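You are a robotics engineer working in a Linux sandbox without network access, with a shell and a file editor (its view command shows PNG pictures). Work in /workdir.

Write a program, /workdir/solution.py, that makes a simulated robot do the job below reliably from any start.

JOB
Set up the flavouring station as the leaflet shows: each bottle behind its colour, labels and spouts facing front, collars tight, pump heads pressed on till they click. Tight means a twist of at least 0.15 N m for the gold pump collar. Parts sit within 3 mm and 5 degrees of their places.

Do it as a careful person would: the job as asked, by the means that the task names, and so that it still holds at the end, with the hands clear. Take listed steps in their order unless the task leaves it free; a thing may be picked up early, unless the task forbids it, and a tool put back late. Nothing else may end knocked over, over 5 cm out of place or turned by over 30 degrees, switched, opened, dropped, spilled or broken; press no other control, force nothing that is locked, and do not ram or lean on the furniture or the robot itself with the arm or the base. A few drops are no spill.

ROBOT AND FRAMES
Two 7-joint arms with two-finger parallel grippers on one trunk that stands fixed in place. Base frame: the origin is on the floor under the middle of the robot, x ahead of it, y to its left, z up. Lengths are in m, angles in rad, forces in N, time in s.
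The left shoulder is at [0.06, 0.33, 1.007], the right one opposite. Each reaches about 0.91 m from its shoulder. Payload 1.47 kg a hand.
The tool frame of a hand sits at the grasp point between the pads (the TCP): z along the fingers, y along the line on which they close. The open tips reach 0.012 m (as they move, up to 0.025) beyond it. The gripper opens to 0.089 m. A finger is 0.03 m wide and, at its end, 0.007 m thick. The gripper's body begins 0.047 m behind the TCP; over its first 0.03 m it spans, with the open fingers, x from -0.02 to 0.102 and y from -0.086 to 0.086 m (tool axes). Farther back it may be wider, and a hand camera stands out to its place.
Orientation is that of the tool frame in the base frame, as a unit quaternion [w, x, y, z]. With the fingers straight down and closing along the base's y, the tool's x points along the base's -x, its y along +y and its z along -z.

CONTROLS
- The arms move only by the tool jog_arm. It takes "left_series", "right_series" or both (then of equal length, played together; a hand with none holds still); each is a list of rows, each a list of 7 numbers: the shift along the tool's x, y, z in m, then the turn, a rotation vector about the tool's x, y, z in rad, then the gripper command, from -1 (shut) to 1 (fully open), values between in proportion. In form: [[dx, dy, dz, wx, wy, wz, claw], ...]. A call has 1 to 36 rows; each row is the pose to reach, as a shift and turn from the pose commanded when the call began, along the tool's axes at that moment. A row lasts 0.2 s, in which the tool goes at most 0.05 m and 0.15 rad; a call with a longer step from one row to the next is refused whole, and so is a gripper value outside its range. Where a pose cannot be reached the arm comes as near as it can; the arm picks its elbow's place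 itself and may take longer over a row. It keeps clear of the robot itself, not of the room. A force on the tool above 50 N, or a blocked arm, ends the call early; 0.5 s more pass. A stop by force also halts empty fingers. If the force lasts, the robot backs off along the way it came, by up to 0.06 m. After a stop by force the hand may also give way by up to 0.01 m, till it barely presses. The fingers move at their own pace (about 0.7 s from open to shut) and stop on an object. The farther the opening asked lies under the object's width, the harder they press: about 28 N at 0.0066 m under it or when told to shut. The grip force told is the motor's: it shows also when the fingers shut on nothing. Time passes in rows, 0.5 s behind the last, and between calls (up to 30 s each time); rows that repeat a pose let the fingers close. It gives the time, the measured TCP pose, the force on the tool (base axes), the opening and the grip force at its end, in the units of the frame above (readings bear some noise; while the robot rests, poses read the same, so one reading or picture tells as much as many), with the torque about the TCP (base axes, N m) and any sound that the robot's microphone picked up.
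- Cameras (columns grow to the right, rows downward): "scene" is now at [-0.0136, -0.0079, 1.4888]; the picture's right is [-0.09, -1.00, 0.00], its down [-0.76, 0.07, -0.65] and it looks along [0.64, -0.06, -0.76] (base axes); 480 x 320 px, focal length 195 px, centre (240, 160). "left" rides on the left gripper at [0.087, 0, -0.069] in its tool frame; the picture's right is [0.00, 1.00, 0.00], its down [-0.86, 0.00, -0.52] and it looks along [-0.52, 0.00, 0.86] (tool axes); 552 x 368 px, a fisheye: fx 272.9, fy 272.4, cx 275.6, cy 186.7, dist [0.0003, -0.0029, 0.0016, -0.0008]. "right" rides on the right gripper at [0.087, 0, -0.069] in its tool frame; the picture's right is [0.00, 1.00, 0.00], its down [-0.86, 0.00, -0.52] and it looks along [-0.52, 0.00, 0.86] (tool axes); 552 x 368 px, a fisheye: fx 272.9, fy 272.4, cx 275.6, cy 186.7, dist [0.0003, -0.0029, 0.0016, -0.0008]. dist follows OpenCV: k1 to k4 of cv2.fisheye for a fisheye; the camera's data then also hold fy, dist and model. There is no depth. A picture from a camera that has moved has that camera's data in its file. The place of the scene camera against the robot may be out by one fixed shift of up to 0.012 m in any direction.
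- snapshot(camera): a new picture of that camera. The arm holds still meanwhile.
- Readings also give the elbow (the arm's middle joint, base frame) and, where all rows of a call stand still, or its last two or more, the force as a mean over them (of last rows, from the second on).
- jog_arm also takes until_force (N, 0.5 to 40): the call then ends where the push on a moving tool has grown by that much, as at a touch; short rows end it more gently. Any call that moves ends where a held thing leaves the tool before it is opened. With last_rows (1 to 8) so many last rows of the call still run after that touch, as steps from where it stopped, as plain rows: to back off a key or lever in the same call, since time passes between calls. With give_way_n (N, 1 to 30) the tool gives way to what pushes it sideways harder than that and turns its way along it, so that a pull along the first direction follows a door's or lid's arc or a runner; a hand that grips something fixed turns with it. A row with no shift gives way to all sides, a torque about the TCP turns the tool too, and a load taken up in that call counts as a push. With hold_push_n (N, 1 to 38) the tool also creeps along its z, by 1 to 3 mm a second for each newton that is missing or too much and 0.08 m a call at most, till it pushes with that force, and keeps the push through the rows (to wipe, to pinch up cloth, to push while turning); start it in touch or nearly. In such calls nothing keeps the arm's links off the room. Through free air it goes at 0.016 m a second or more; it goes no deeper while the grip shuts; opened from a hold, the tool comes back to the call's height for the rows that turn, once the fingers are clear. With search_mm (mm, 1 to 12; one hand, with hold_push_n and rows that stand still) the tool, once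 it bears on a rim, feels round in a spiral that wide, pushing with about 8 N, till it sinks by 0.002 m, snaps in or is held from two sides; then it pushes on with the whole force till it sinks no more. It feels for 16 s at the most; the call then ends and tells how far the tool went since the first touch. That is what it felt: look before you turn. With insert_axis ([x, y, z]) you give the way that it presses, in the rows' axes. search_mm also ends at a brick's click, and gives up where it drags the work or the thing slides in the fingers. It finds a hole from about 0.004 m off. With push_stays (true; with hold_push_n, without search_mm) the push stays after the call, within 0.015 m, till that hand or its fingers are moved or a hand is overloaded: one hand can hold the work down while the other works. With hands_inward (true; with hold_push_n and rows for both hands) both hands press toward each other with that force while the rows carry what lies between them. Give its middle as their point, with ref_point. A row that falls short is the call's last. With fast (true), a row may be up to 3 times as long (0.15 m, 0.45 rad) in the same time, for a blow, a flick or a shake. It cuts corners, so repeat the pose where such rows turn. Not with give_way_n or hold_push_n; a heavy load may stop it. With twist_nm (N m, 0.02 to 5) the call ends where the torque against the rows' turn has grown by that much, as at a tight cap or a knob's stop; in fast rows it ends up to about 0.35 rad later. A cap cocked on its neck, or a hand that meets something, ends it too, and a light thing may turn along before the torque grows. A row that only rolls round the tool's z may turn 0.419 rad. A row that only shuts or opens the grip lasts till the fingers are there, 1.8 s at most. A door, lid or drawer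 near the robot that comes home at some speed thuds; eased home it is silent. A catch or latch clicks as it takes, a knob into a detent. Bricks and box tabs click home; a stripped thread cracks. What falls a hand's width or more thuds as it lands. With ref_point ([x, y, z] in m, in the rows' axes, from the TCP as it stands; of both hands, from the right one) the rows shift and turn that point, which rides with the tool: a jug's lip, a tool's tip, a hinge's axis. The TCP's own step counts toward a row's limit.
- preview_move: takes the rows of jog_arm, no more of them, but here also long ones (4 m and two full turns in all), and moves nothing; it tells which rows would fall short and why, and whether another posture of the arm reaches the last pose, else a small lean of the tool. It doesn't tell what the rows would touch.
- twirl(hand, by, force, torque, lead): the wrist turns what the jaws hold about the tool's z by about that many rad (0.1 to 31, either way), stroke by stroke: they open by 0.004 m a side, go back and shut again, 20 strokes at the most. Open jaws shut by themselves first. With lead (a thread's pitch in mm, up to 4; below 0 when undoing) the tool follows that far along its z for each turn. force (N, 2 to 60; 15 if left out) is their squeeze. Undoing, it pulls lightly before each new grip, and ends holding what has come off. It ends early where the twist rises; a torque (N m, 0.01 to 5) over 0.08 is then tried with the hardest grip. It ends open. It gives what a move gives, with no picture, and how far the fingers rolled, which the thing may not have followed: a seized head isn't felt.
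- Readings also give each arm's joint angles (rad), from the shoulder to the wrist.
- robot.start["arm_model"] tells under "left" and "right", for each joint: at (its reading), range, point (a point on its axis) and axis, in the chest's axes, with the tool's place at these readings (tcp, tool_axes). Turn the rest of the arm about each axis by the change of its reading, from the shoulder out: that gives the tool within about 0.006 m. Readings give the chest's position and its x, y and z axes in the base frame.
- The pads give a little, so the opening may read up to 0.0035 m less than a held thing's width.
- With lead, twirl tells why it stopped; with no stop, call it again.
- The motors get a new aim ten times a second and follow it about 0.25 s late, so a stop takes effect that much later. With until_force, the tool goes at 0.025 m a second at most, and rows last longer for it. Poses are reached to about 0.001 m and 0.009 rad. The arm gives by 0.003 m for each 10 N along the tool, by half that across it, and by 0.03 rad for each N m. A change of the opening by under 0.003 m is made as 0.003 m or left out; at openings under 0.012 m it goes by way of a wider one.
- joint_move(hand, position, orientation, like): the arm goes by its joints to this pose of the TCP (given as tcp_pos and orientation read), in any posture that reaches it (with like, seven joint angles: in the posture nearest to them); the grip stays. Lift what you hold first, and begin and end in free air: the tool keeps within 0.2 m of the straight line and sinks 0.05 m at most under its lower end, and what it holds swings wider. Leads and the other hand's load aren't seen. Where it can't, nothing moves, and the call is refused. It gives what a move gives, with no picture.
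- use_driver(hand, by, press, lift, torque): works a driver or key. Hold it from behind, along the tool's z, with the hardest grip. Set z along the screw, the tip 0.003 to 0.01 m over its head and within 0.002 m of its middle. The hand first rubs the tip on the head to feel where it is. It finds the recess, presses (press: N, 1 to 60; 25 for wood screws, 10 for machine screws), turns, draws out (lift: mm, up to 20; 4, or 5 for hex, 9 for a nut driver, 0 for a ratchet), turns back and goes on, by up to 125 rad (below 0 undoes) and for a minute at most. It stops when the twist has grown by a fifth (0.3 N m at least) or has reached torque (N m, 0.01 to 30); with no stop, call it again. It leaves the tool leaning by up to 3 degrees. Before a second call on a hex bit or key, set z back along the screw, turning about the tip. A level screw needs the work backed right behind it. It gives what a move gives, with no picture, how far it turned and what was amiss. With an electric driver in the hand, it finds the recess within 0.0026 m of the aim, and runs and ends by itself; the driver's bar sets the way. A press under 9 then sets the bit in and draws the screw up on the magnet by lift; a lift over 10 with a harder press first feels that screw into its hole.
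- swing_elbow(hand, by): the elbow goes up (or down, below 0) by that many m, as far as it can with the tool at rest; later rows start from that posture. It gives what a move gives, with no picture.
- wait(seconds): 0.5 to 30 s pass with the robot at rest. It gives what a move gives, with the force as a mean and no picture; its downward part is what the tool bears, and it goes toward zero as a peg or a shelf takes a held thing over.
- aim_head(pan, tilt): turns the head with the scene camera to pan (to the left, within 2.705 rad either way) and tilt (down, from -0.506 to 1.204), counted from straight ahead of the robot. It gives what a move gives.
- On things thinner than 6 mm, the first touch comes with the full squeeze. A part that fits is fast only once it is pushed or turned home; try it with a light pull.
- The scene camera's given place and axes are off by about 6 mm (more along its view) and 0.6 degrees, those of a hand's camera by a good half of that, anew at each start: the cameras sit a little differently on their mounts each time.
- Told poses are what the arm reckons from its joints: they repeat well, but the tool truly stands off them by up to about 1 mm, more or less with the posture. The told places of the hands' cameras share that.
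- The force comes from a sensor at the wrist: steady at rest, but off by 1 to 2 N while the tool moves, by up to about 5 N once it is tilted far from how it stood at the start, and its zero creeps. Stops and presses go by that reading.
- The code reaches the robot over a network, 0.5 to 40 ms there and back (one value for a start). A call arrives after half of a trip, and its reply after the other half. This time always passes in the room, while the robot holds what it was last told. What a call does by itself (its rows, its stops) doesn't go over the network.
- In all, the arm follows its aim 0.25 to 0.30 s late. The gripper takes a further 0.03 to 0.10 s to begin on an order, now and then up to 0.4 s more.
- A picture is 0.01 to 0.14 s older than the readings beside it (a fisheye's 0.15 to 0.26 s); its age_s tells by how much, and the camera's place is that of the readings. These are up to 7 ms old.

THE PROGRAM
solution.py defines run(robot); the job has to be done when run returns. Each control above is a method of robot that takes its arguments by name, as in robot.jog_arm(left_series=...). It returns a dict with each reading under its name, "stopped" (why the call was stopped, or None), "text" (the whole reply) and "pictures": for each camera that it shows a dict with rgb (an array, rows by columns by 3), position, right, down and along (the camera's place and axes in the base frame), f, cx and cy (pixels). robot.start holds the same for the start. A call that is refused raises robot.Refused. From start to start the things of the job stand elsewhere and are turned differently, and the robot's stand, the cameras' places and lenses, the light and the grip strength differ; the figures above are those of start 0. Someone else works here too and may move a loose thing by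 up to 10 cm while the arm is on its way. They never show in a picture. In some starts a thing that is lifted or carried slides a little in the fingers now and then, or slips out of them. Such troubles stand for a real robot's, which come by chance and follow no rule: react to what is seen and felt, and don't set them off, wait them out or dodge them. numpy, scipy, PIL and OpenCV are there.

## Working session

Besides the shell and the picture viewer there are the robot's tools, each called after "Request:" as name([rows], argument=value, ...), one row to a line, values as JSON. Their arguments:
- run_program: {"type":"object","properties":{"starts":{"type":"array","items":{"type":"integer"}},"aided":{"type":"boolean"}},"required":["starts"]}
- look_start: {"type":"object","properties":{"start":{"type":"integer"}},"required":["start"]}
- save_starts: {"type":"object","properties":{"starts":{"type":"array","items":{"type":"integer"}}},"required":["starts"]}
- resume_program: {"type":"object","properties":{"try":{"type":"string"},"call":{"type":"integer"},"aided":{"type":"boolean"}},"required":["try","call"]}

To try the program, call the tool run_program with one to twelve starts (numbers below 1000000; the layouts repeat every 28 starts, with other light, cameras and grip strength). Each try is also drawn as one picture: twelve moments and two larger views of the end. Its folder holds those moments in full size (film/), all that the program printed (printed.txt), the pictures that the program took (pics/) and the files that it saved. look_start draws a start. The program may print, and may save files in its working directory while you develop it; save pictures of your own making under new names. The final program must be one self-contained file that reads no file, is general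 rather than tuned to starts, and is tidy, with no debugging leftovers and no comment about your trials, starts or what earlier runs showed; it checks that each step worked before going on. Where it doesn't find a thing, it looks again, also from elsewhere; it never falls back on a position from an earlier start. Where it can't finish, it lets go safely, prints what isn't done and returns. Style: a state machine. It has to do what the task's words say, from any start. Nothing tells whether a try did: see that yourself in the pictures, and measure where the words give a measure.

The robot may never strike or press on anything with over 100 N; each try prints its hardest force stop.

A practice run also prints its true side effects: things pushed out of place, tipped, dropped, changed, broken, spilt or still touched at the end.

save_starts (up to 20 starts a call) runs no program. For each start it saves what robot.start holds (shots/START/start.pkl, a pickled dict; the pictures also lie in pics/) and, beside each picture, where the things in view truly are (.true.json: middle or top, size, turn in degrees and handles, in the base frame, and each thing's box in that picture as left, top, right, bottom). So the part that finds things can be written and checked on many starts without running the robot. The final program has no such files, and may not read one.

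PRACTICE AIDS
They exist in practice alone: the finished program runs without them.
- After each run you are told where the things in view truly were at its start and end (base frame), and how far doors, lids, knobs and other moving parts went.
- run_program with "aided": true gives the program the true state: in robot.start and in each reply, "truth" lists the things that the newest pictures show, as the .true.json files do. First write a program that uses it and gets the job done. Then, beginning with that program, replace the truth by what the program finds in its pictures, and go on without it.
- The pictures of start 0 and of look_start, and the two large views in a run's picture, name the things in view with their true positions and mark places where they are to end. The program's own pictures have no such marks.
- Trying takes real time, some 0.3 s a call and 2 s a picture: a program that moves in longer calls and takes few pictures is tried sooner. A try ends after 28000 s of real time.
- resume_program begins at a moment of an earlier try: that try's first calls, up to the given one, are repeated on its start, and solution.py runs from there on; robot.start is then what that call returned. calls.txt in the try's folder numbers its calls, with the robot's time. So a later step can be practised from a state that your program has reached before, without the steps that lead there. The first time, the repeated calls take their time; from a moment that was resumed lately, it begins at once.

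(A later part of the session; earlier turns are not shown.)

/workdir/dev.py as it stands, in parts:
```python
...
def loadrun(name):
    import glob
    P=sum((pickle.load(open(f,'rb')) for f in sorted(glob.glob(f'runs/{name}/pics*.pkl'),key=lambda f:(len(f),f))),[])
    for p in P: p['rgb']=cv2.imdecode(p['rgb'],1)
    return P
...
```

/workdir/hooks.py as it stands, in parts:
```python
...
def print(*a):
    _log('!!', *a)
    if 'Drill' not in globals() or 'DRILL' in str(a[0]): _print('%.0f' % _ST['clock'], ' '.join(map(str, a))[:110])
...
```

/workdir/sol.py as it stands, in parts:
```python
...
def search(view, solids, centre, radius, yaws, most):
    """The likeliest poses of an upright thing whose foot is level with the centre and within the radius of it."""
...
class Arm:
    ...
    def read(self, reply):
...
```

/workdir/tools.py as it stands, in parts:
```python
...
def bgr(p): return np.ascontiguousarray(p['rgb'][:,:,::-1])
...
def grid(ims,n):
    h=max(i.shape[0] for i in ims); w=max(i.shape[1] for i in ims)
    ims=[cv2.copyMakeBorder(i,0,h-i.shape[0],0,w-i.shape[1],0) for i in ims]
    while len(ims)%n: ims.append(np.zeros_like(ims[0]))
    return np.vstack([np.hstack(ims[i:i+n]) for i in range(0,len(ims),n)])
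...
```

```bash
cd /workdir && sed -n 335,600p runs/025_start5/log.txt | grep -v "join .* n=0\|pic" | sed 's/left joints allow.*//; s/right joints allow.*//; s/ J \[[^]]*\]//' | cut -c1-150
```

```text
  #252 394.1 jog_ l n=1  [624.    6.1 981.7] F [-0.2  0.3 -0.4] T -0.07 -0.07 0.00 op 23.9   
  share 0.95
  carried -
  #255 396.0 jog_ l n=1  [684.2   6.7 971.4] F [-0.1  0.3 -0.4] T -0.08 -0.07 0.01 op 23.9   
  share 0.92
  target [-0.7  0.1  6.5] -
INSERT ('head', 'blue')
  #257 398.1 jog_ l n=7  [723.4   7.1 981.7] F [-0.2  0.4 -0.4] T -0.09 -0.07 -0.01 op 23.9   
  #258 399.1 jog_ l n=2  [723.3   6.9 981.7] F [-0.5  0.5 -0.1] T -0.10 -0.10 -0.01 op 23.9   
  #259 400.1 jog_ l n=2  [724.1   6.1 981.1] F [-0.3  0.2 -0.4] T -0.07 -0.09 0.01 op 23.9   
  #260 404.9 jog_ l n=22 {'until_force': 3.5} [723.8   5.9 955.4] F [-0.2  0.2  0.3] T -0.11 -0.07 -0.01 op 23.9 stopped in row  
TAKES_STEM ('head', 'blue')
  #261 409.2 jog_ l n=19 {'until_force': 26} [724.8   5.9 952. ] F [-2.9  1.6 14.4] T -0.08 0.01 -0.01 op 23.9   
  takes True height -2.3
  height -2.3
!! push path
  #262 410.6 jog_ l n=4  [723.6   6.  951.7] F [ 0.1 -0.1  1. ] T -0.09 -0.02 0.01 op 23.9   
  #263 411.8 jog_ l n=2  [723.6   6.  951.7] F [-0.2  0.3  0.1] T -0.07 -0.04 0.01 op 38.0   
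  #264 413.4 jog_ l n=5  [ 723.4    6.3 1001.9] F [-0.2  0.4 -0.2] T -0.10 -0.07 0.00 op 38.0   
PUSH ('head', 'blue')
  #266 416.1 jog_ l n=2  [730.9   5.4 997.8] F [ 0.   0.3 -0.3] T -0.10 -0.05 0.00 op 0.0   
  #267 417.3 jog_ l n=3  [730.6   5.4 985.1] F [-0.1  0.3  0.1] T -0.08 -0.03 -0.01 op 0.0   
  #268 420.9 jog_ l n=19 {'until_force': 3.5} [730.8   4.9 969.1] F [-0.5  0.5  0.6] T -0.10 -0.07 0.01 op 0.0 stopped in row  
  #269 423.4 jog_ l n=10 {'until_force': 30} [731.7   4.5 968.9] F [-0.5  0.5  9.5] T -0.04 0.00 0.02 op 0.0   
  #270 426.2 jog_ l n=11 {'until_force': 30} [733.    4.3 968.7] F [-1.   1.3 17.2] T 0.00 0.04 0.00 op 0.0   
  #271 428.8 jog_ l n=10 {'until_force': 30} [733.7   4.2 968.2] F [-2.6  2.2 25.7] T -0.02 0.00 0.00 op 0.0   
  #272 432.1 jog_ l n=11 {'until_force': 30} [735.4   4.1 968.7] F [-1.   1.   2.9] T -0.12 0.00 -0.03 op 0.0 stopped in row 11 (left hand): the arm w
  #273 434.9 jog_ l n=11 {'until_force': 30} [736.2   3.6 968.6] F [-1.9  2.2 11.3] T -0.06 -0.02 -0.02 op 0.0   
  #274 437.6 jog_ l n=11 {'until_force': 30} [737.1   3.5 968.4] F [-2.2  2.2 19. ] T -0.02 0.01 0.01 op 0.0   
  #275 439.0 jog_ l n=4  [735.4   4.  968.9] F [-0.6  1.   3. ] T -0.10 -0.02 -0.03 op 0.0   
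  #276 440.4 jog_ l n=4  [735.5   3.6 996.8] F [-0.2  0.4 -0.6] T -0.11 -0.09 -0.01 op 0.0   
!! push: the head does not click
RECOVER ('head', 'blue')
  #277 441.8 jog_ l n=2  [735.5   3.6 996.8] F [-0.1  0.4 -0.3] T -0.09 -0.07 0.00 op 38.0   
  #278 443.4 jog_ l n=5  [ 735.3    4.  1046.2] F [-0.4  0.5  0. ] T -0.10 -0.09 -0.01 op 38.0   
CHECK_STAND ('head', 'blue')
  #282 448.6 jog_ l n=2  [618.2 122.7 954.8] F [-0.2  0.4  0. ] T -0.10 -0.06 -0.01 op 88.5   
  #283 449.4 jog_ l n=1  [618.3 122.7 954.9] F [-0.1  0.4 -0.2] T -0.10 -0.07 -0.01 op 88.5   
  share 0.94
  stand -
CHOOSE ('head', 'blue')
PUSH ('head', 'blue')
  #287 454.6 jog_ l n=2  [731.1   5.5 998.1] F [-0.2  0.3 -0.3] T -0.08 -0.08 0.00 op 0.0   
  #288 455.7 jog_ l n=3  [730.1   5.1 985.1] F [-0.3  0.4 -0.1] T -0.09 -0.07 -0.02 op 0.0   
  #289 459.2 jog_ l n=19 {'until_force': 3.5} [731.    5.1 969. ] F [-0.5  0.6  1. ] T -0.09 -0.03 -0.01 op 0.0 stopped in row  
  #290 462.0 jog_ l n=11 {'until_force': 30} [732.    4.7 968.8] F [-1.1  1.   9.9] T -0.05 0.07 -0.01 op 0.0   
  #291 464.6 jog_ l n=10 {'until_force': 30} [732.1   4.7 968.5] F [-2.3  2.1 18.3] T -0.06 0.02 -0.02 op 0.0   
  #292 467.3 jog_ l n=11 {'until_force': 30} [733.8   4.4 968.3] F [-3.9  3.4 26.8] T 0.03 0.11 -0.01 op 0.0   
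  #293 470.6 jog_ l n=11 {'until_force': 30} [734.7   5.  969.1] F [-1.4  0.8  3.9] T -0.06 -0.01 0.00 op 0.0 stopped in row 11 (left hand): the arm w
  #294 473.4 jog_ l n=11 {'until_force': 30} [735.9   4.8 969. ] F [-2.3  1.9 11.7] T -0.04 -0.03 -0.01 op 0.0   
  #295 476.0 jog_ l n=10 {'until_force': 30} [737.1   4.6 969.1] F [-2.9  2.6 20.1] T -0.04 0.04 -0.01 op 0.0   
  #296 477.4 jog_ l n=4  [735.3   4.7 969.1] F [-0.3  0.4  2.9] T -0.06 -0.01 0.00 op 0.0   
  #297 478.7 jog_ l n=4  [735.3   4.6 997.4] F [-0.2 -0.2  0.1] T -0.01 -0.05 0.00 op 0.0   
!! push: the head does not click
RECOVER ('head', 'blue')
  #298 480.1 jog_ l n=2  [735.3   4.7 997.4] F [-0.2 -0.1  0. ] T -0.02 -0.05 0.00 op 38.0   
  #299 481.7 jog_ l n=5  [ 735.     4.6 1046.9] F [-0.1  0.5  0.1] T -0.10 -0.04 -0.02 op 38.0   
CHECK_STAND ('head', 'blue')
  #303 488.4 jog_ l n=2  [618.9 122.2 955.4] F [-0.4  0.1  0. ] T -0.06 -0.09 0.02 op 88.5   
  #304 489.1 jog_ l n=1  [618.8 122.2 955.4] F [-0.1  0.4  0.1] T -0.09 -0.05 -0.02 op 88.5   
  share 0.94
  stand -
CHOOSE ('head', 'blue')
PUSH ('head', 'blue')
  #308 494.8 jog_ l n=2  [731.1   5.7 998.5] F [-0.2  0.2  0.1] T -0.07 -0.07 0.00 op 0.0   
  #309 495.9 jog_ l n=3  [730.7   5.7 985.5] F [-0.1  0.2 -0.2] T -0.06 -0.07 0.00 op 0.0   
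  #310 499.5 jog_ l n=19 {'until_force': 3.5} [731.    5.7 968.8] F [-0.8  0.5  1. ] T -0.06 -0.08 0.00 op 0.0 stopped in row  
  #311 502.1 jog_ l n=10 {'until_force': 30} [731.6   5.5 968.7] F [-1.8  1.5  9.5] T -0.03 -0.01 -0.02 op 0.0   
  #312 504.9 jog_ l n=11 {'until_force': 30} [732.4   5.5 968.5] F [-2.4  1.9 18.5] T -0.01 0.06 0.00 op 0.0   
  #313 507.5 jog_ l n=10 {'until_force': 30} [734.2   5.3 968.3] F [-3.4  3.2 26.9] T 0.01 0.05 0.01 op 0.0   
  #314 510.6 jog_ l n=10 {'until_force': 30} [735.8   5.4 969. ] F [-1.2  0.9  3.1] T -0.08 -0.02 -0.02 op 0.0 stopped in row 10 (left hand): the arm 
  #315 513.3 jog_ l n=11 {'until_force': 30} [736.8   5.5 969.1] F [-2.2  1.8 12. ] T -0.03 -0.03 0.00 op 0.0   
  #316 516.1 jog_ l n=11 {'until_force': 30} [738.2   5.  968.7] F [-4.   3.3 20.4] T 0.02 0.03 -0.01 op 0.0   
  #317 517.5 jog_ l n=4  [736.5   5.3 969.1] F [-0.7  0.6  3. ] T -0.04 -0.06 0.01 op 0.0   
  #318 518.9 jog_ l n=4  [736.2   4.9 997.2] F [-0.4  0.4 -0.2] T -0.10 -0.13 -0.02 op 0.0   
!! push: the head does not click
RECOVER ('head', 'blue')
  #319 520.3 jog_ l n=2  [736.3   4.9 997.1] F [-0.3  0.4  0. ] T -0.09 -0.08 -0.02 op 38.0   
  #320 521.9 jog_ l n=5  [ 736.2    4.8 1046.3] F [-0.3  0.3 -0.1] T -0.09 -0.08 0.00 op 38.0   
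CHECK_STAND ('head', 'blue')
  #324 528.5 jog_ l n=2  [618.6 122.5 955. ] F [-0.5  0.3  0.1] T -0.09 -0.09 0.00 op 88.9   
  #325 529.3 jog_ l n=1  [618.6 122.5 955. ] F [-0.4  0.1  0.1] T -0.06 -0.07 0.02 op 88.9   
  share 0.96
  stand -
CHOOSE ('head', 'blue')
PUSH ('head', 'blue')
  #336 543.9 jog_ r n=2  [730.2   7.  998. ] F [0.  0.2 0.1] T -0.02 0.00 -0.01 op 0.0   
  #337 545.0 jog_ r n=3  [730.4   7.  985. ] F [ 0.   0.4 -0.2] T -0.05 -0.02 -0.03 op 0.0   
  #338 548.4 jog_ r n=19 {'until_force': 3.5} [730.5   7.2 969.6] F [-0.4  0.2  1.1] T -0.04 0.01 -0.01 op 0.0 stopped in row  
  #339 551.0 jog_ r n=10 {'until_force': 30} [731.1   7.3 969.3] F [-1.2  0.4  9.4] T -0.03 0.10 -0.02 op 0.0   
  #340 553.6 jog_ r n=10 {'until_force': 30} [732.7   8.  969.1] F [-2.2 -0.4 18.5] T -0.09 0.12 -0.02 op 0.0   
  #341 556.4 jog_ r n=11 {'until_force': 30} [733.1   8.3 968.8] F [-3.4 -1.  27.1] T -0.08 0.17 -0.01 op 0.0   
  #342 559.4 jog_ r n=10 {'until_force': 30} [735.   8. 969.] F [-1.  -0.3  2.9] T -0.07 0.04 -0.03 op 0.0 stopped in row 10 (right hand): the arm was
  #343 562.2 jog_ r n=11 {'until_force': 30} [735.8   8.2 969.2] F [-1.6 -1.4 11.1] T -0.09 0.05 -0.01 op 0.0   
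  #344 564.8 jog_ r n=10 {'until_force': 30} [736.9   8.5 968.9] F [-2.8 -1.7 19.3] T -0.11 0.09 0.00 op 0.0   
  #345 566.2 jog_ r n=4  [735.5   8.3 969.2] F [-0.3 -0.4  2.7] T -0.05 0.01 -0.01 op 0.0   
  #346 567.6 jog_ r n=4  [735.2   8.4 998. ] F [ 0.1  0.3 -0.3] T -0.03 0.00 -0.03 op 0.0   
!! push: the head does not click
RECOVER ('head', 'blue')
  #347 568.9 jog_ r n=2  [735.2   8.5 998. ] F [ 0.1  0.3 -0.3] T -0.03 0.00 -0.03 op 38.0   
  #348 570.5 jog_ r n=5  [ 735.4    8.2 1048. ] F [0.5 0.1 0. ] T -0.01 0.05 -0.01 op 38.0   
CHECK_STAND ('head', 'blue')
  #352 575.7 jog_ r n=2  [607.5  61.5 954.7] F [ 0.6  0.1 -0.1] T -0.01 0.05 0.02 op 88.9   
  #353 576.5 jog_ r n=1  [607.5  61.5 954.7] F [ 0.6  0.2 -0.2] T 0.00 0.04 0.02 op 88.9   
  share 0.96
  stand -
CHOOSE ('head', 'blue')
PUSH ('head', 'blue')
  #363 590.5 jog_ l n=2  [730.6   5.1 997.4] F [-0.2  0.6 -0.5] T -0.14 -0.10 -0.03 op 0.0   
  #364 591.7 jog_ l n=3  [730.5   5.7 985. ] F [-0.2  0.4 -0.1] T -0.11 -0.06 -0.01 op 0.0   
  #365 592.8 jog_ l n=2  [730.4   5.2 984.8] F [ 0.   0.3 -0.5] T -0.09 -0.06 -0.01 op 0.0   
  #366 596.4 jog_ l n=19 {'until_force': 3.5} [730.7   5.  968.3] F [-0.5  0.3  0.7] T -0.10 -0.03 -0.01 op 0.0 stopped in row  
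  #367 599.2 jog_ l n=11 {'until_force': 30} [731.    4.3 967.7] F [-1.8  0.6  9.5] T -0.13 -0.01 0.00 op 0.0   
  #368 601.7 jog_ l n=10 {'until_force': 30} [731.6   3.8 965.2] F [-2.3  1.3 16. ] T -0.07 0.04 -0.01 op 0.0  snap 
  #369 603.1 jog_ l n=4  [730.7   5.  965.3] F [-0.1  0.1  2.3] T -0.16 -0.05 -0.02 op 0.0   
  #370 604.5 jog_ l n=4  [730.6   5.4 995.2] F [-0.3  0.5 -0.5] T -0.12 -0.11 0.00 op 0.0   
RELEASE ('head', 'blue')
  #371 605.9 jog_ l n=2  [730.6   5.4 995.3] F [-0.1  0.6 -0.3] T -0.13 -0.07 -0.01 op 38.0   
  #372 607.5 jog_ l n=5  [ 730.6    5.5 1044.3] F [ 0.   0.4 -0.4] T -0.11 -0.06 -0.01 op 38.0   
VERIFY ('head', 'blue')
  #374 609.7 jog_ l n=1  [662.9  23.7 987.6] F [ 0.2  0.6 -0.1] T -0.12 0.01 -0.02 op 38.0   
  share 0.53
  share 0.47
  share 0.55
  share 0.45
  share 0.53
  share 0.53
  share 0.51
  share 0.45
  share 0.41
  share 0.42
  share 0.47
  share 0.66
  share 0.43
  share 0.47
  share 0.41
  share 0.59
  share 0.43
  share 0.47
  share 0.46
  share 0.45
  share 0.45
  share 0.43
  share 0.47
  share 0.42
  share 0.48
  share 0.53
  share 0.58
  share 0.59
  share 0.45
  share 0.56
  placed head -
TURN_SPOUT ('head', 'blue')
  #378 614.6 jog_ l n=2  [727.   10.  993.6] F [0.  0.3 0. ] T -0.08 -0.05 -0.01 op 38.0   
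  #379 615.8 jog_ l n=3  [726.1  10.8 973.8] F [-0.5  0.5  0.1] T -0.10 -0.11 0.01 op 38.0   
  #380 617.7 jog_ l n=7 {'until_force': 5} [726.8  10.1 953.9] F [-0.3 -0.1  0.7] T -0.06 -0.07 0.02 op 38.0   
  #381 620.1 jog_ l n=9 {'until_force': 5} [726.5   9.6 945.8] F [-0.4 -0.4  0.9] T -0.05 -0.05 0.01 op 38.0   
  #382 621.3 jog_ l n=3  [726.5   9.9 947.6] F [-0.3  0.2 -0.1] T -0.09 -0.09 0.01 op 38.0   
  #383 622.5 jog_ l n=2  [727.    9.7 949. ] F [ 0.2 -0.4  2.2] T -0.12 -0.06 0.00 op 23.9   
  #384 625.9 jog_ l n=14  [724.6   5.4 948.5] F [0.2 1.1 0.9] T -0.07 -0.08 0.00 op 23.9   
RELEASE ('head', 'blue')
  #385 627.5 jog_ l n=2  [724.6   5.1 948. ] F [-0.1  0.2 -0.1] T -0.09 -0.09 0.00 op 37.6   
  #386 629.0 jog_ l n=5  [724.3   4.8 997.5] F [-0.3  0.5 -0.1] T -0.11 -0.08 -0.02 op 37.6   
VERIFY ('head', 'blue')
  #388 631.1 jog_ l n=1  [662.3  -5.4 987.5] F [-0.2  0.5 -0.4] T -0.09 -0.07 -0.01 op 37.6   
  share 0.48
  share 0.48
  share 0.53
  share 0.45
  share 0.50
  share 0.44
  share 0.50
  share 0.47
  share 0.47
  share 0.46
  share 0.86
  placed head -
TURN_SPOUT ('head', 'blue')
  #398 645.5 jog_ r n=2  [724.8   1.5 993.7] F [0.1 0.2 0. ] T -0.03 0.02 0.00 op 38.0   
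  #399 646.8 jog_ r n=3  [724.7   1.3 973.3] F [ 0.1  0.2 -0.1] T -0.02 0.00 -0.01 op 38.0   
  #400 648.8 jog_ r n=7 {'until_force': 5} [724.9   1.3 953.6] F [-0.1  0.3  0.1] T -0.04 -0.01 -0.01 op 38.0   
  #401 651.2 jog_ r n=9 {'until_force': 5} [724.9   1.5 945. ] F [0.1 0.3 0.3] T -0.07 0.03 -0.01 op 38.0   
  #402 652.4 jog_ r n=3  [725.1   1.6 948. ] F [0.1 0.5 0.1] T -0.08 0.01 -0.02 op 38.0   
  #403 653.5 jog_ r n=2  [725.1   1.5 947.9] F [0.2 0.3 0.1] T -0.10 0.02 -0.03 op 23.9   
  #404 656.7 jog_ r n=13  [722.5   5.2 948. ] F [0.3 0.8 0.1] T -0.01 0.06 -0.04 op 23.9   
RELEASE ('head', 'blue')
  #405 657.9 jog_ r n=2  [722.6   5.2 948. ] F [0.4 0.4 0. ] T -0.04 0.07 -0.04 op 38.0   
  #406 659.5 jog_ r n=5  [722.6   5.2 998.2] F [0.1 0.5 0. ] T -0.07 0.01 -0.05 op 38.0   
VERIFY ('head', 'blue')
  #408 661.7 jog_ r n=1  [661.2  12.4 986.9] F [0.1 0.3 0. ] T -0.04 0.01 -0.02 op 38.0   
  share 0.91
  placed head -
!! head yaw 0.8
CHOOSE None
FINISH None
```

```bash
cd /workdir && grep -c "^PUSH" runs/0{1[5-9],2[0-3]}_*/log.txt | grep -v ":0" ; echo; python3 - <<'EOF'
import glob,re
for d in sorted(glob.glob('runs/02[023]_*')):
    L=open(d+'/log.txt').read().split('\n'); out=[]
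    for i,l in enumerate(L):
        if l.startswith('TAKES_STEM'):
            s=''
            for m in L[i+1:i+9]:
                if m.startswith('RELEASE'): break
                g=re.search(r"until_force': (\d+)\} \[\s*\S+\s+\S+\s+(\S+)\s*\] F \[\s*\S+\s+\S+\s+(\S+)\s*\]",m)
                if g: s+='%s%s/'%(g.group(3),'*' if ' sn' in m[-200:] and 'snap' in m else '')
            out.append(s)
    print(d[5:],out)
EOF
```

```text
020_start100 ['14.9/21.2/24.3*/', '13./16.2*/', '13.6/19.3/22.1*/', '14.3/17.4*/']
020_start101 []
020_start102 ['14.8/16.*/', '10.8*/', '11.5*/', '11.8*/']
020_start103 ['13.7/17.8*/', '13.4/18.5/21.3*/', '10.5*/', '13.8/19.1/22.3*/']
020_start104 []
020_start105 ['15.4/20.9/24.3*/', '11.4/15.8*/', '8.9*/', '13.2/19./21.8*/']
020_start106 ['15.4/22.1/23.3*/', '15.2/19.6*/', '16.1/22.8/25.7*/', '15.7/20.9*/']
020_start107 []
020_start108 []
020_start109 ['15.1/21.5/22.7*/', '15.3/17.7*/', '15.3/18.3*/', '15.3/18.9*/']
020_start110 ['15.4/23.1/25.2*/', '15.6/18.9*/', '15.8/20.*/', '16.3/23.7/26.2*/']
020_start111 ['14.9/21.1/23.7*/', '15./21.2/23.7*/', '12.5*/', '15.9/22.3/23.9*/']
022_start112 ['17.3/20.5*/', '17.7/24./27.2*/', '15.3/18.*/', '15.1/20.*/']
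022_start113 ['15.6/19.7*/', '16.3/20.5*/', '12.9*/', '18.5/20.6*/']
022_start114 ['16.4/22.7/25.5*/', '11.9*/', '14.2/18.8*/', '11.5*/']
022_start115 ['13.9/19.3/21.9*/', '14.3/20./22.9*/', '13.6/17.4*/', '10.7*/']
022_start116 ['15.5/19.6*/', '17./24.3/27.*/', '16.8/20.4*/', '17.1/22.*/']
022_start117 ['14.3/21./23.1*/', '14.4/18.1*/', '11.4*/', '15.3/19.8*/']
022_start118 ['11.3*/', '14./16.8*/', '13.4/17.3*/', '15./18.1*/']
022_start119 ['15.6/18.2*/', '14.2/18.1*/', '15.4/18.4*/', '15.8/22./22.3*/']
022_start120 ['15.4/19.9*/', '15.4/21.8/24.5*/', '11.8*/', '11.4*/']
022_start121 ['16./22.7/23.8*/', '12.7*/', '16.5/20.5*/', '16.5/21.7*/']
022_start122 ['14.1/18.3*/', '14.8/21.1/22.5*/', '15.5/18.3*/', '11.5*/']
022_start123 ['15.2/21.7/24.2*/', '14.2/17.*/', '14.9/21.2/23.9*/', '14.6/19.*/']
023_start124 ['14.7/20.7/26.2/28.1*/', '14.9/21.5/23.8*/', '15.8/22.2/24.9*/', '16./18.5*/']
023_start125 ['13.3/16.*/', '14.4/20.3/21.8*/', '14.3/18.1*/', '15.2/22.2/25.2*/']
023_start126 ['16.7/20.3*/', '14.6/16.9*/', '16.2/22./25.9*/', '15.3/20.1*/']
023_start127 ['12.7*/', '13.5/17.3*/', '15./18.*/', '15.1/21.6/25.*/']
023_start128 ['15.5/21.5/24.4*/', '14.3/20.3/23.6*/', '14.2/19.7/22.5*/', '14.6/17.7*/']
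023_start129 ['13.9/19.6/23.5*/', '14.4/17.3*/', '15./17.9*/', '14.1/18.6*/']
023_start130 ['12.3*/', '16.6/23.2/25.2*/', '17.4/24.4/25.4*/', '16.3/19.*/']
023_start131 ['14.6/21./23.1*/', '12.9/17.6*/', '13.3/16.8*/', '14./17.*/']
023_start132 ['13.3/17.*/', '13.5/16.9*/', '14./18.*/', '13.9/19.3*/']
023_start133 ['14.6/18.4*/', '14.6/20.3/22.4*/', '14.5/17.1*/', '15.2/18.2*/']
023_start134 ['14.4/17.5*/', '10.4*/', '14.4/19.5*/', '15.3/18.3*/']
023_start135 ['14.5/18.1*/', '14.6/18.8*/', '16.2/23.4/24.8*/', '16.5/23.5/26.1*/']
```

```bash
cd /workdir && grep -h "#272 \|#342 " runs/025_start5/log.txt | cut -c100-700; awk '/^TAKES_STEM/{n++} n==1' runs/023_start124/log.txt | head -12 | sed 's/left joints allow.*//; s/right joints allow.*//' | cut -c1-190
```

```text
.03 op 0.0 J [ 0.5  0.7 -0.   1.3 -0.1  0.7  0.3] stopped in row 11 (left hand): the arm was blocked; the commanded pose is now the measured one  left joints allow a turn about the tool's z of=[3.665, -3.142] stops so far=1 stopped in row 11 (left hand)=the arm was blocked; the commanded pose is now the measured one
 op 0.0 J [ 0.5  0.7 -0.   1.2 -0.1  0.8  0.3] stopped in row 10 (right hand): the arm was blocked; the commanded pose is now the measured one  right joints allow a turn about the tool's z of=[3.142, -3.665] stops so far=4 stopped in row 10 (right hand)=the arm was blocked; the commanded pose is now the measured one
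TAKES_STEM ('head', 'blue')
  #1052 1577.8 jog_ l n=19 {'until_force': 26} [770.4   6.7 951.1] F [-2.2  2.4 14.7] T 0.07 0.25 0.01 op 24.1 J [ 0.5  0.7 -0.1  1.3 -0.1  0.5  0.3]   
  takes True height -1.2
  height -1.2
PRESS ('head', 'blue')
  #1053 1580.1 jog_ l n=9 {'until_force': 30} [771.3   6.4 950.5] F [-2.8  2.8 20.7] T 0.05 0.23 0.02 op 24.1 J [ 0.5  0.7 -0.1  1.3 -0.1  0.5  0.3]   
  #1054 1582.4 jog_ l n=9 {'until_force': 30} [772.2   6.7 949.6] F [-3.4  3.3 26.2] T 0.05 0.19 0.01 op 23.7 J [ 0.5  0.7 -0.1  1.3 -0.1  0.5  0.3]   
  #1055 1584.7 jog_ l n=9 {'until_force': 30} [773.    6.2 943.5] F [-2.9  3.2 28.1] T 0.13 0.24 0.01 op 23.7 J [ 0.5  0.7 -0.1  1.3 -0.1  0.4  0.3]  snap 
  #1056 1586.4 jog_ l n=6  [770.    6.3 943.6] F [ 1.5 -0.3  2. ] T 0.02 0.17 0.01 op 23.7 J [ 0.5  0.7 -0.1  1.3 -0.1  0.5  0.3]   
RELEASE ('head', 'blue')
  #1057 1587.5 jog_ l n=2  [769.8   7.4 943.7] F [ 1.1 -0.1  1.3] T 0.02 0.25 0.01 op 38.4 J [ 0.5  0.7 -0.1  1.3 -0.1  0.5  0.3]   
  #1058 1589.1 jog_ l n=5  [769.3   6.8 993.7] F [0.8 0.3 1. ] T -0.03 0.20 -0.01 op 38.4 J [ 0.5  0.7 -0.1  1.2 -0.1  0.6  0.2]   
```

```bash
cd /workdir && grep -c "^PUSH" runs/*/log.txt | grep -v ":0"; cat a9.py | cut -c1-200; grep -n "HEAD" src/p2_shapes.py; sed -n 1,60p src/p2_shapes.py
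```

```text
runs/025_start5/log.txt:5
# show inspect pictures: a9.py run  (lists)  | a9.py run i j k (shows)
from dev import *
import sys,re
run=sys.argv[1]; P=loadrun(run)
if len(sys.argv)==2:
    last=None
    for l in open('runs/%s/log.txt'%run):
        m=re.search(r'pic (\d+)',l)
        if m: last=int(m[1])
        if l.startswith('DROP'): print('\n'+l.strip()[:30],end=': ')
        m=re.search(r'inspected .* share (\S+) at \[([^\]]*)\]',l)
        if m: print('%d=%s%s'%(last-1,m[1],np.array(m[2].split(),float).round().astype(int).tolist()),end=' ')
    print()
else:
    cv2.imwrite('v/a.png',grid([bgr(P[int(i)]) for i in sys.argv[2:]],3))
31:HEAD_SHAPE = [rod(23.4, 0, 20, "black"), rod(25.5, 20, 22, "black"), rod(7, -0.1, 1, "pit"),
45:HEAD_CLASPS = [((0, -12, 11), (0, 12, 11)), ((0, 0, 0), (0, 0, 22)), ((12, 0, 9), (-55, 0, 9))]
100:HEAD = Kind("head", HEAD_SHAPE, HEAD_CLASPS, patch=("black", 13, 11),
107:HEAD_TRAVEL = 6.5 * MM
108:HEAD_HEIGHT = 22 * MM


# Every thing has its origin under its middle, z up and, once it is in its place, x pointing away from the robot.
POCKETS = {"blue": -99, "red": -33, "green": 33, "orange": 99}

STAND = [box((-72, 72), (-138, 138), (0, 19), "wood"), box((2.3, 71.7), (-138, 138), (19, 46), "wood")]
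STAND += [box((2.1, 10.9), (y - 17, y + 17), (31, 46.2), colour) for colour, y in POCKETS.items()]


def bottle_shape(colour, glass=None):
    return [slab(48.2, 48.2, 7.7, (45, 88.8), colour), box((-24.3, 0), (-15.2, 15.2), (53.3, 79.9), "white"),
            slab(46, 46, 7.7, (0, 45), glass), slab(46, 46, 7.7, (88.8, 94), glass),
            lathe([(46, 94), (27, 105)], glass), rod(26, 105, 124, glass)]


PAN_SHAPE = [box((-25.9, 25.9), (-124.9, 124.9), (0, 16), "black")]
HOLLOW_PAN = [box((-25.9, 25.9), (-124.9, 124.9), (0, 3), "black")]
HOLLOW_PAN += [box((23 * side, 25.9 * side), (-124.9, 124.9), (0, 16), "black") for side in (-1, 1)]
HOLLOW_PAN += [box((-25.9, 25.9), (122 * side, 124.9 * side), (0, 16), "black") for side in (-1, 1)]
GRATE_SHAPE = [box((-22.2, 22.2), (-121.5, 121.5), (4, 10.5), "shiny"), rod(13, 10.5, 25, "shiny")]
GRATE_SHAPE += [box((-19.3, 19.3), (8 * k + 1.8, 8 * k + 6.2), (9, 10.55), "black") for k in range(-15, 15)]
PLAIN_GRATE = [box((-22, 22), (-121, 121), (4, 10.5), "ribbed")]
COLLAR_SHAPE = [lathe([(35.5, 0), (35.5, 19), (31, 21)], "gold"), rod(16.2, 20, 21.1)]
HOLLOW_COLLAR = [lathe([(35.5, 19), (31, 21)], "gold"), rod(16.2, 18.9, 21.1)]
HOLLOW_COLLAR += [Solid([turn(z=(first + more) * DEG) @ (radius, 0, z) for more in (0, 15, 30) for radius in (15, 17.8)
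                         for z in (0, 19)], "gold") for first in range(0, 360, 30)]
PUMP_SHAPE = [rod(26.7, 113.2, 115.8, "white"), rod(15.7, 115.8, 130, "black"), rod(12.8, 130, 140.6, "black"),
              rod(6.6, 140.6, 150, "black"), rod(17, 72, 113), box((-2.5, 2.5), (-2.5, 2.5), (0, 72))]
WHOLE_PUMP = PUMP_SHAPE[:4] + [rod(19, 106, 113.2, "white"), lathe([(7, 75), (16.2, 81), (16.2, 106)], "white"),
                               lathe([(5, 0), (5, 75)], "white", 12)]
HEAD_SHAPE = [rod(23.4, 0, 20, "black"), rod(25.5, 20, 22, "black"), rod(7, -0.1, 1, "pit"),
              pipe(6.6, (0, 0, 17.4), (-46.5, 0, 15.5), "black"), pipe(6, (-45, 0, 15.5), (-52.5, 0, 6.5), "black")]


def diameters(height, width):
    return [[turn(z=angle * DEG) @ (side * width / 2, 0, height) for side in (-1, 1)] for angle in range(0, 180, 15)]


# The pairs of points on which the pads can close, however a part lies.
PAN_CLASPS = [((side * 23, 0, 14), (side * 26, 0, 14)) for side in (-1, 1)]
GRATE_CLASPS = diameters(19, 14)
BOTTLE_CLASPS = [clasp for height in (78, 56, 34) for clasp in diameters(height, 48)[::6]]
PUMP_CLASPS = diameters(124, 16) + diameters(92, 17)
COLLAR_CLASPS = diameters(11, 35.5) + [((0, 0, 0), (0, 0, 21))]
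HEAD_CLASPS = [((0, -12, 11), (0, 12, 11)), ((0, 0, 0), (0, 0, 22)), ((12, 0, 9), (-55, 0, 9))]


@dataclass(eq=False)
class Kind:
    """What is known of a kind of part. Lengths are in mm, angles in degrees."""
    name: str
    solids: list
    clasps: list
    patch: tuple              # the look, radius and height of the piece that shows it from afar, however it lies
    width: float              # between the pads
    opening: float            # of the fingers as they come and go
    pinch: tuple              # where the pads' lowest corner goes
    yaws: tuple               # of the hand against the part; none for a round part
    seat: tuple               # x and z of its place on the stand
    mouth: float              # how far above its place it can first catch on something
```

```bash
cd /workdir && grep -n " pic " runs/025_start5/log.txt | tail -10; sed -n 60,135p src/p2_shapes.py
```

```text
322:  #241 pic 25
338:  #253 pic 26
343:  #256 pic 27
382:  #284 pic 28
410:  #305 pic 29
438:  #326 pic 30
473:  #354 pic 31
500:  #375 pic 32
548:  #389 pic 33
583:  #409 pic 34
    mouth: float              # how far above its place it can first catch on something
    home: float               # how far above its place it may seem to stop, as it can slide in the fingers
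    approach: tuple           # how far before its place the hand stops to look
    standoff: tuple           # how far back and up from the grasp, and at what tilt, the hand looks at it
    zone: tuple               # where, from the stand, it is looked for first
    sure: float = 0.5         # the share of its edges that a close look must find
    found: float = 0.74       # and a look at it when it has strayed
    leans: tuple = (0,)       # by which the hand may lean toward the robot as it takes the part
    lift: tuple = (0, 0, 25)  # the way out of its tray or rack
    rests: float = 4          # height of its foot over the table as it waits
    afar: list = None         # its shape for the first search
    detail: list = None       # and for telling which way up it lies
    corner: tuple = None      # of a flat part that goes into a recess

    @property
    def is_bottle(self):
        return self.patch[0] in POCKETS


PAN = Kind("drip pan", PAN_SHAPE, PAN_CLASPS, patch=("black", 26, 8),
           width=3, opening=18, pinch=(-24.5, 0, 8), yaws=(-90, 90), leans=(0, 8, 16), lift=(-15, 0, 25),
           seat=(-32.3, 12), mouth=7, home=1.8, approach=(75,), corner=(25.9, 124.9),
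           standoff=(60, 130, 20), zone=(-110, -300), sure=0.78)
GRATE = Kind("grate", GRATE_SHAPE, GRATE_CLASPS, patch=("ribbed", 22, 8),
             width=14, opening=34, pinch=(0, 0, 13), yaws=tuple(range(-45, 46, 5)),
             seat=(-32.3, 16), mouth=12, home=3, approach=(62,), corner=(22, 121),
             standoff=(50, 75, 20), zone=(-200, -270), rests=11, afar=PLAIN_GRATE)
BOTTLES = {colour: Kind(f"{colour} bottle", bottle_shape(colour), BOTTLE_CLASPS, patch=(colour, 26, 67),
                        width=48, opening=57, pinch=(0, 0, 76), yaws=(0,),
                        seat=(38, 12), mouth=34, home=28, approach=(60,),
                        standoff=(120, 65, 35), zone=(-60, 300), found=0.48, detail=bottle_shape(colour, "shiny"))
           for colour in POCKETS}
PUMP = Kind("pump", PUMP_SHAPE, PUMP_CLASPS, patch=("black", 10, 128),
            width=16, opening=40, pinch=(0, 0, 118.5), yaws=(), lift=(0, 0, 60),
            seat=(38, 24), mouth=112, home=24, approach=(60,),
            standoff=(45, 50, 25), zone=(-30, -300), found=0.56, detail=WHOLE_PUMP)
COLLAR = Kind("collar", COLLAR_SHAPE, COLLAR_CLASPS, patch=("gold", 17, 10),
              width=35, opening=48, pinch=(0, 0, 8.5), yaws=(),
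              seat=(38, 131), mouth=43, home=19, approach=(100, 40),
              standoff=(45, 50, 20), zone=(-140, 300), detail=HOLLOW_COLLAR)
HEAD = Kind("head", HEAD_SHAPE, HEAD_CLASPS, patch=("black", 13, 11),
            width=24, opening=38, pinch=(0, 0, 4), yaws=tuple(range(-15, 16, 5)),
            seat=(38, 171), mouth=3, home=19, approach=(100, 40),
            standoff=(60, 50, 20), zone=(-170, 300))

THREAD_ANGLE = 1080 * DEG
THREAD_LENGTH = 9 * MM
HEAD_TRAVEL = 6.5 * MM
HEAD_HEIGHT = 22 * MM


def finger_tip(opening):
    """How far the finger tips stand out beyond the TCP."""
    return np.sqrt(0.055 ** 2 - (opening / 2 - 0.0089) ** 2) - 0.03004


@lru_cache(None)
def finger_shape(opening):
    """The fingers and their links in the tool frame."""
    inner, tip = opening / 2 / MM, finger_tip(opening) / MM
    solids = []
    for side in (-1, 1):
        def piece(half, outline, look=None):
            return Solid([(x, side * (inner + y), tip + z) for x in (-half, half) for y, z in outline], look)
        solids += [piece(13.8, [(-0.2, -3.2), (1.8, -3.2), (1.8, -38.8), (-0.2, -38.8)], "black"),
                   piece(14.5, [(1.8, -2.1), (7.9, -2.1), (9.4, -40.8), (1.8, -40.8)], "black"),
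                   piece(19, [(3, -41), (16, -40), (19, -48), (33, -57), (35, -66), (3, -66)])]
    return solids


HAND_BODY = [box((-20, 102), (-45, 45), (-80, -47)), box((-38, 38), (-55, 55), (-170, -75)),
             box((-48, 48), (-48, 48), (-290, -170)), pipe(110, (-76, -60, -247), (-76, 60, -247))]


def hand_shape(opening):
    return finger_shape(opening) + HAND_BODY
```

```bash
cd /workdir && python3 - <<'EOF'
from dev import *
P=loadrun('025_start5')
cv2.imwrite('v/a.png',grid([bgr(P[i]) for i in (28,29,30,31,32,33)],3))
EOF
```

```text
(no output)
```

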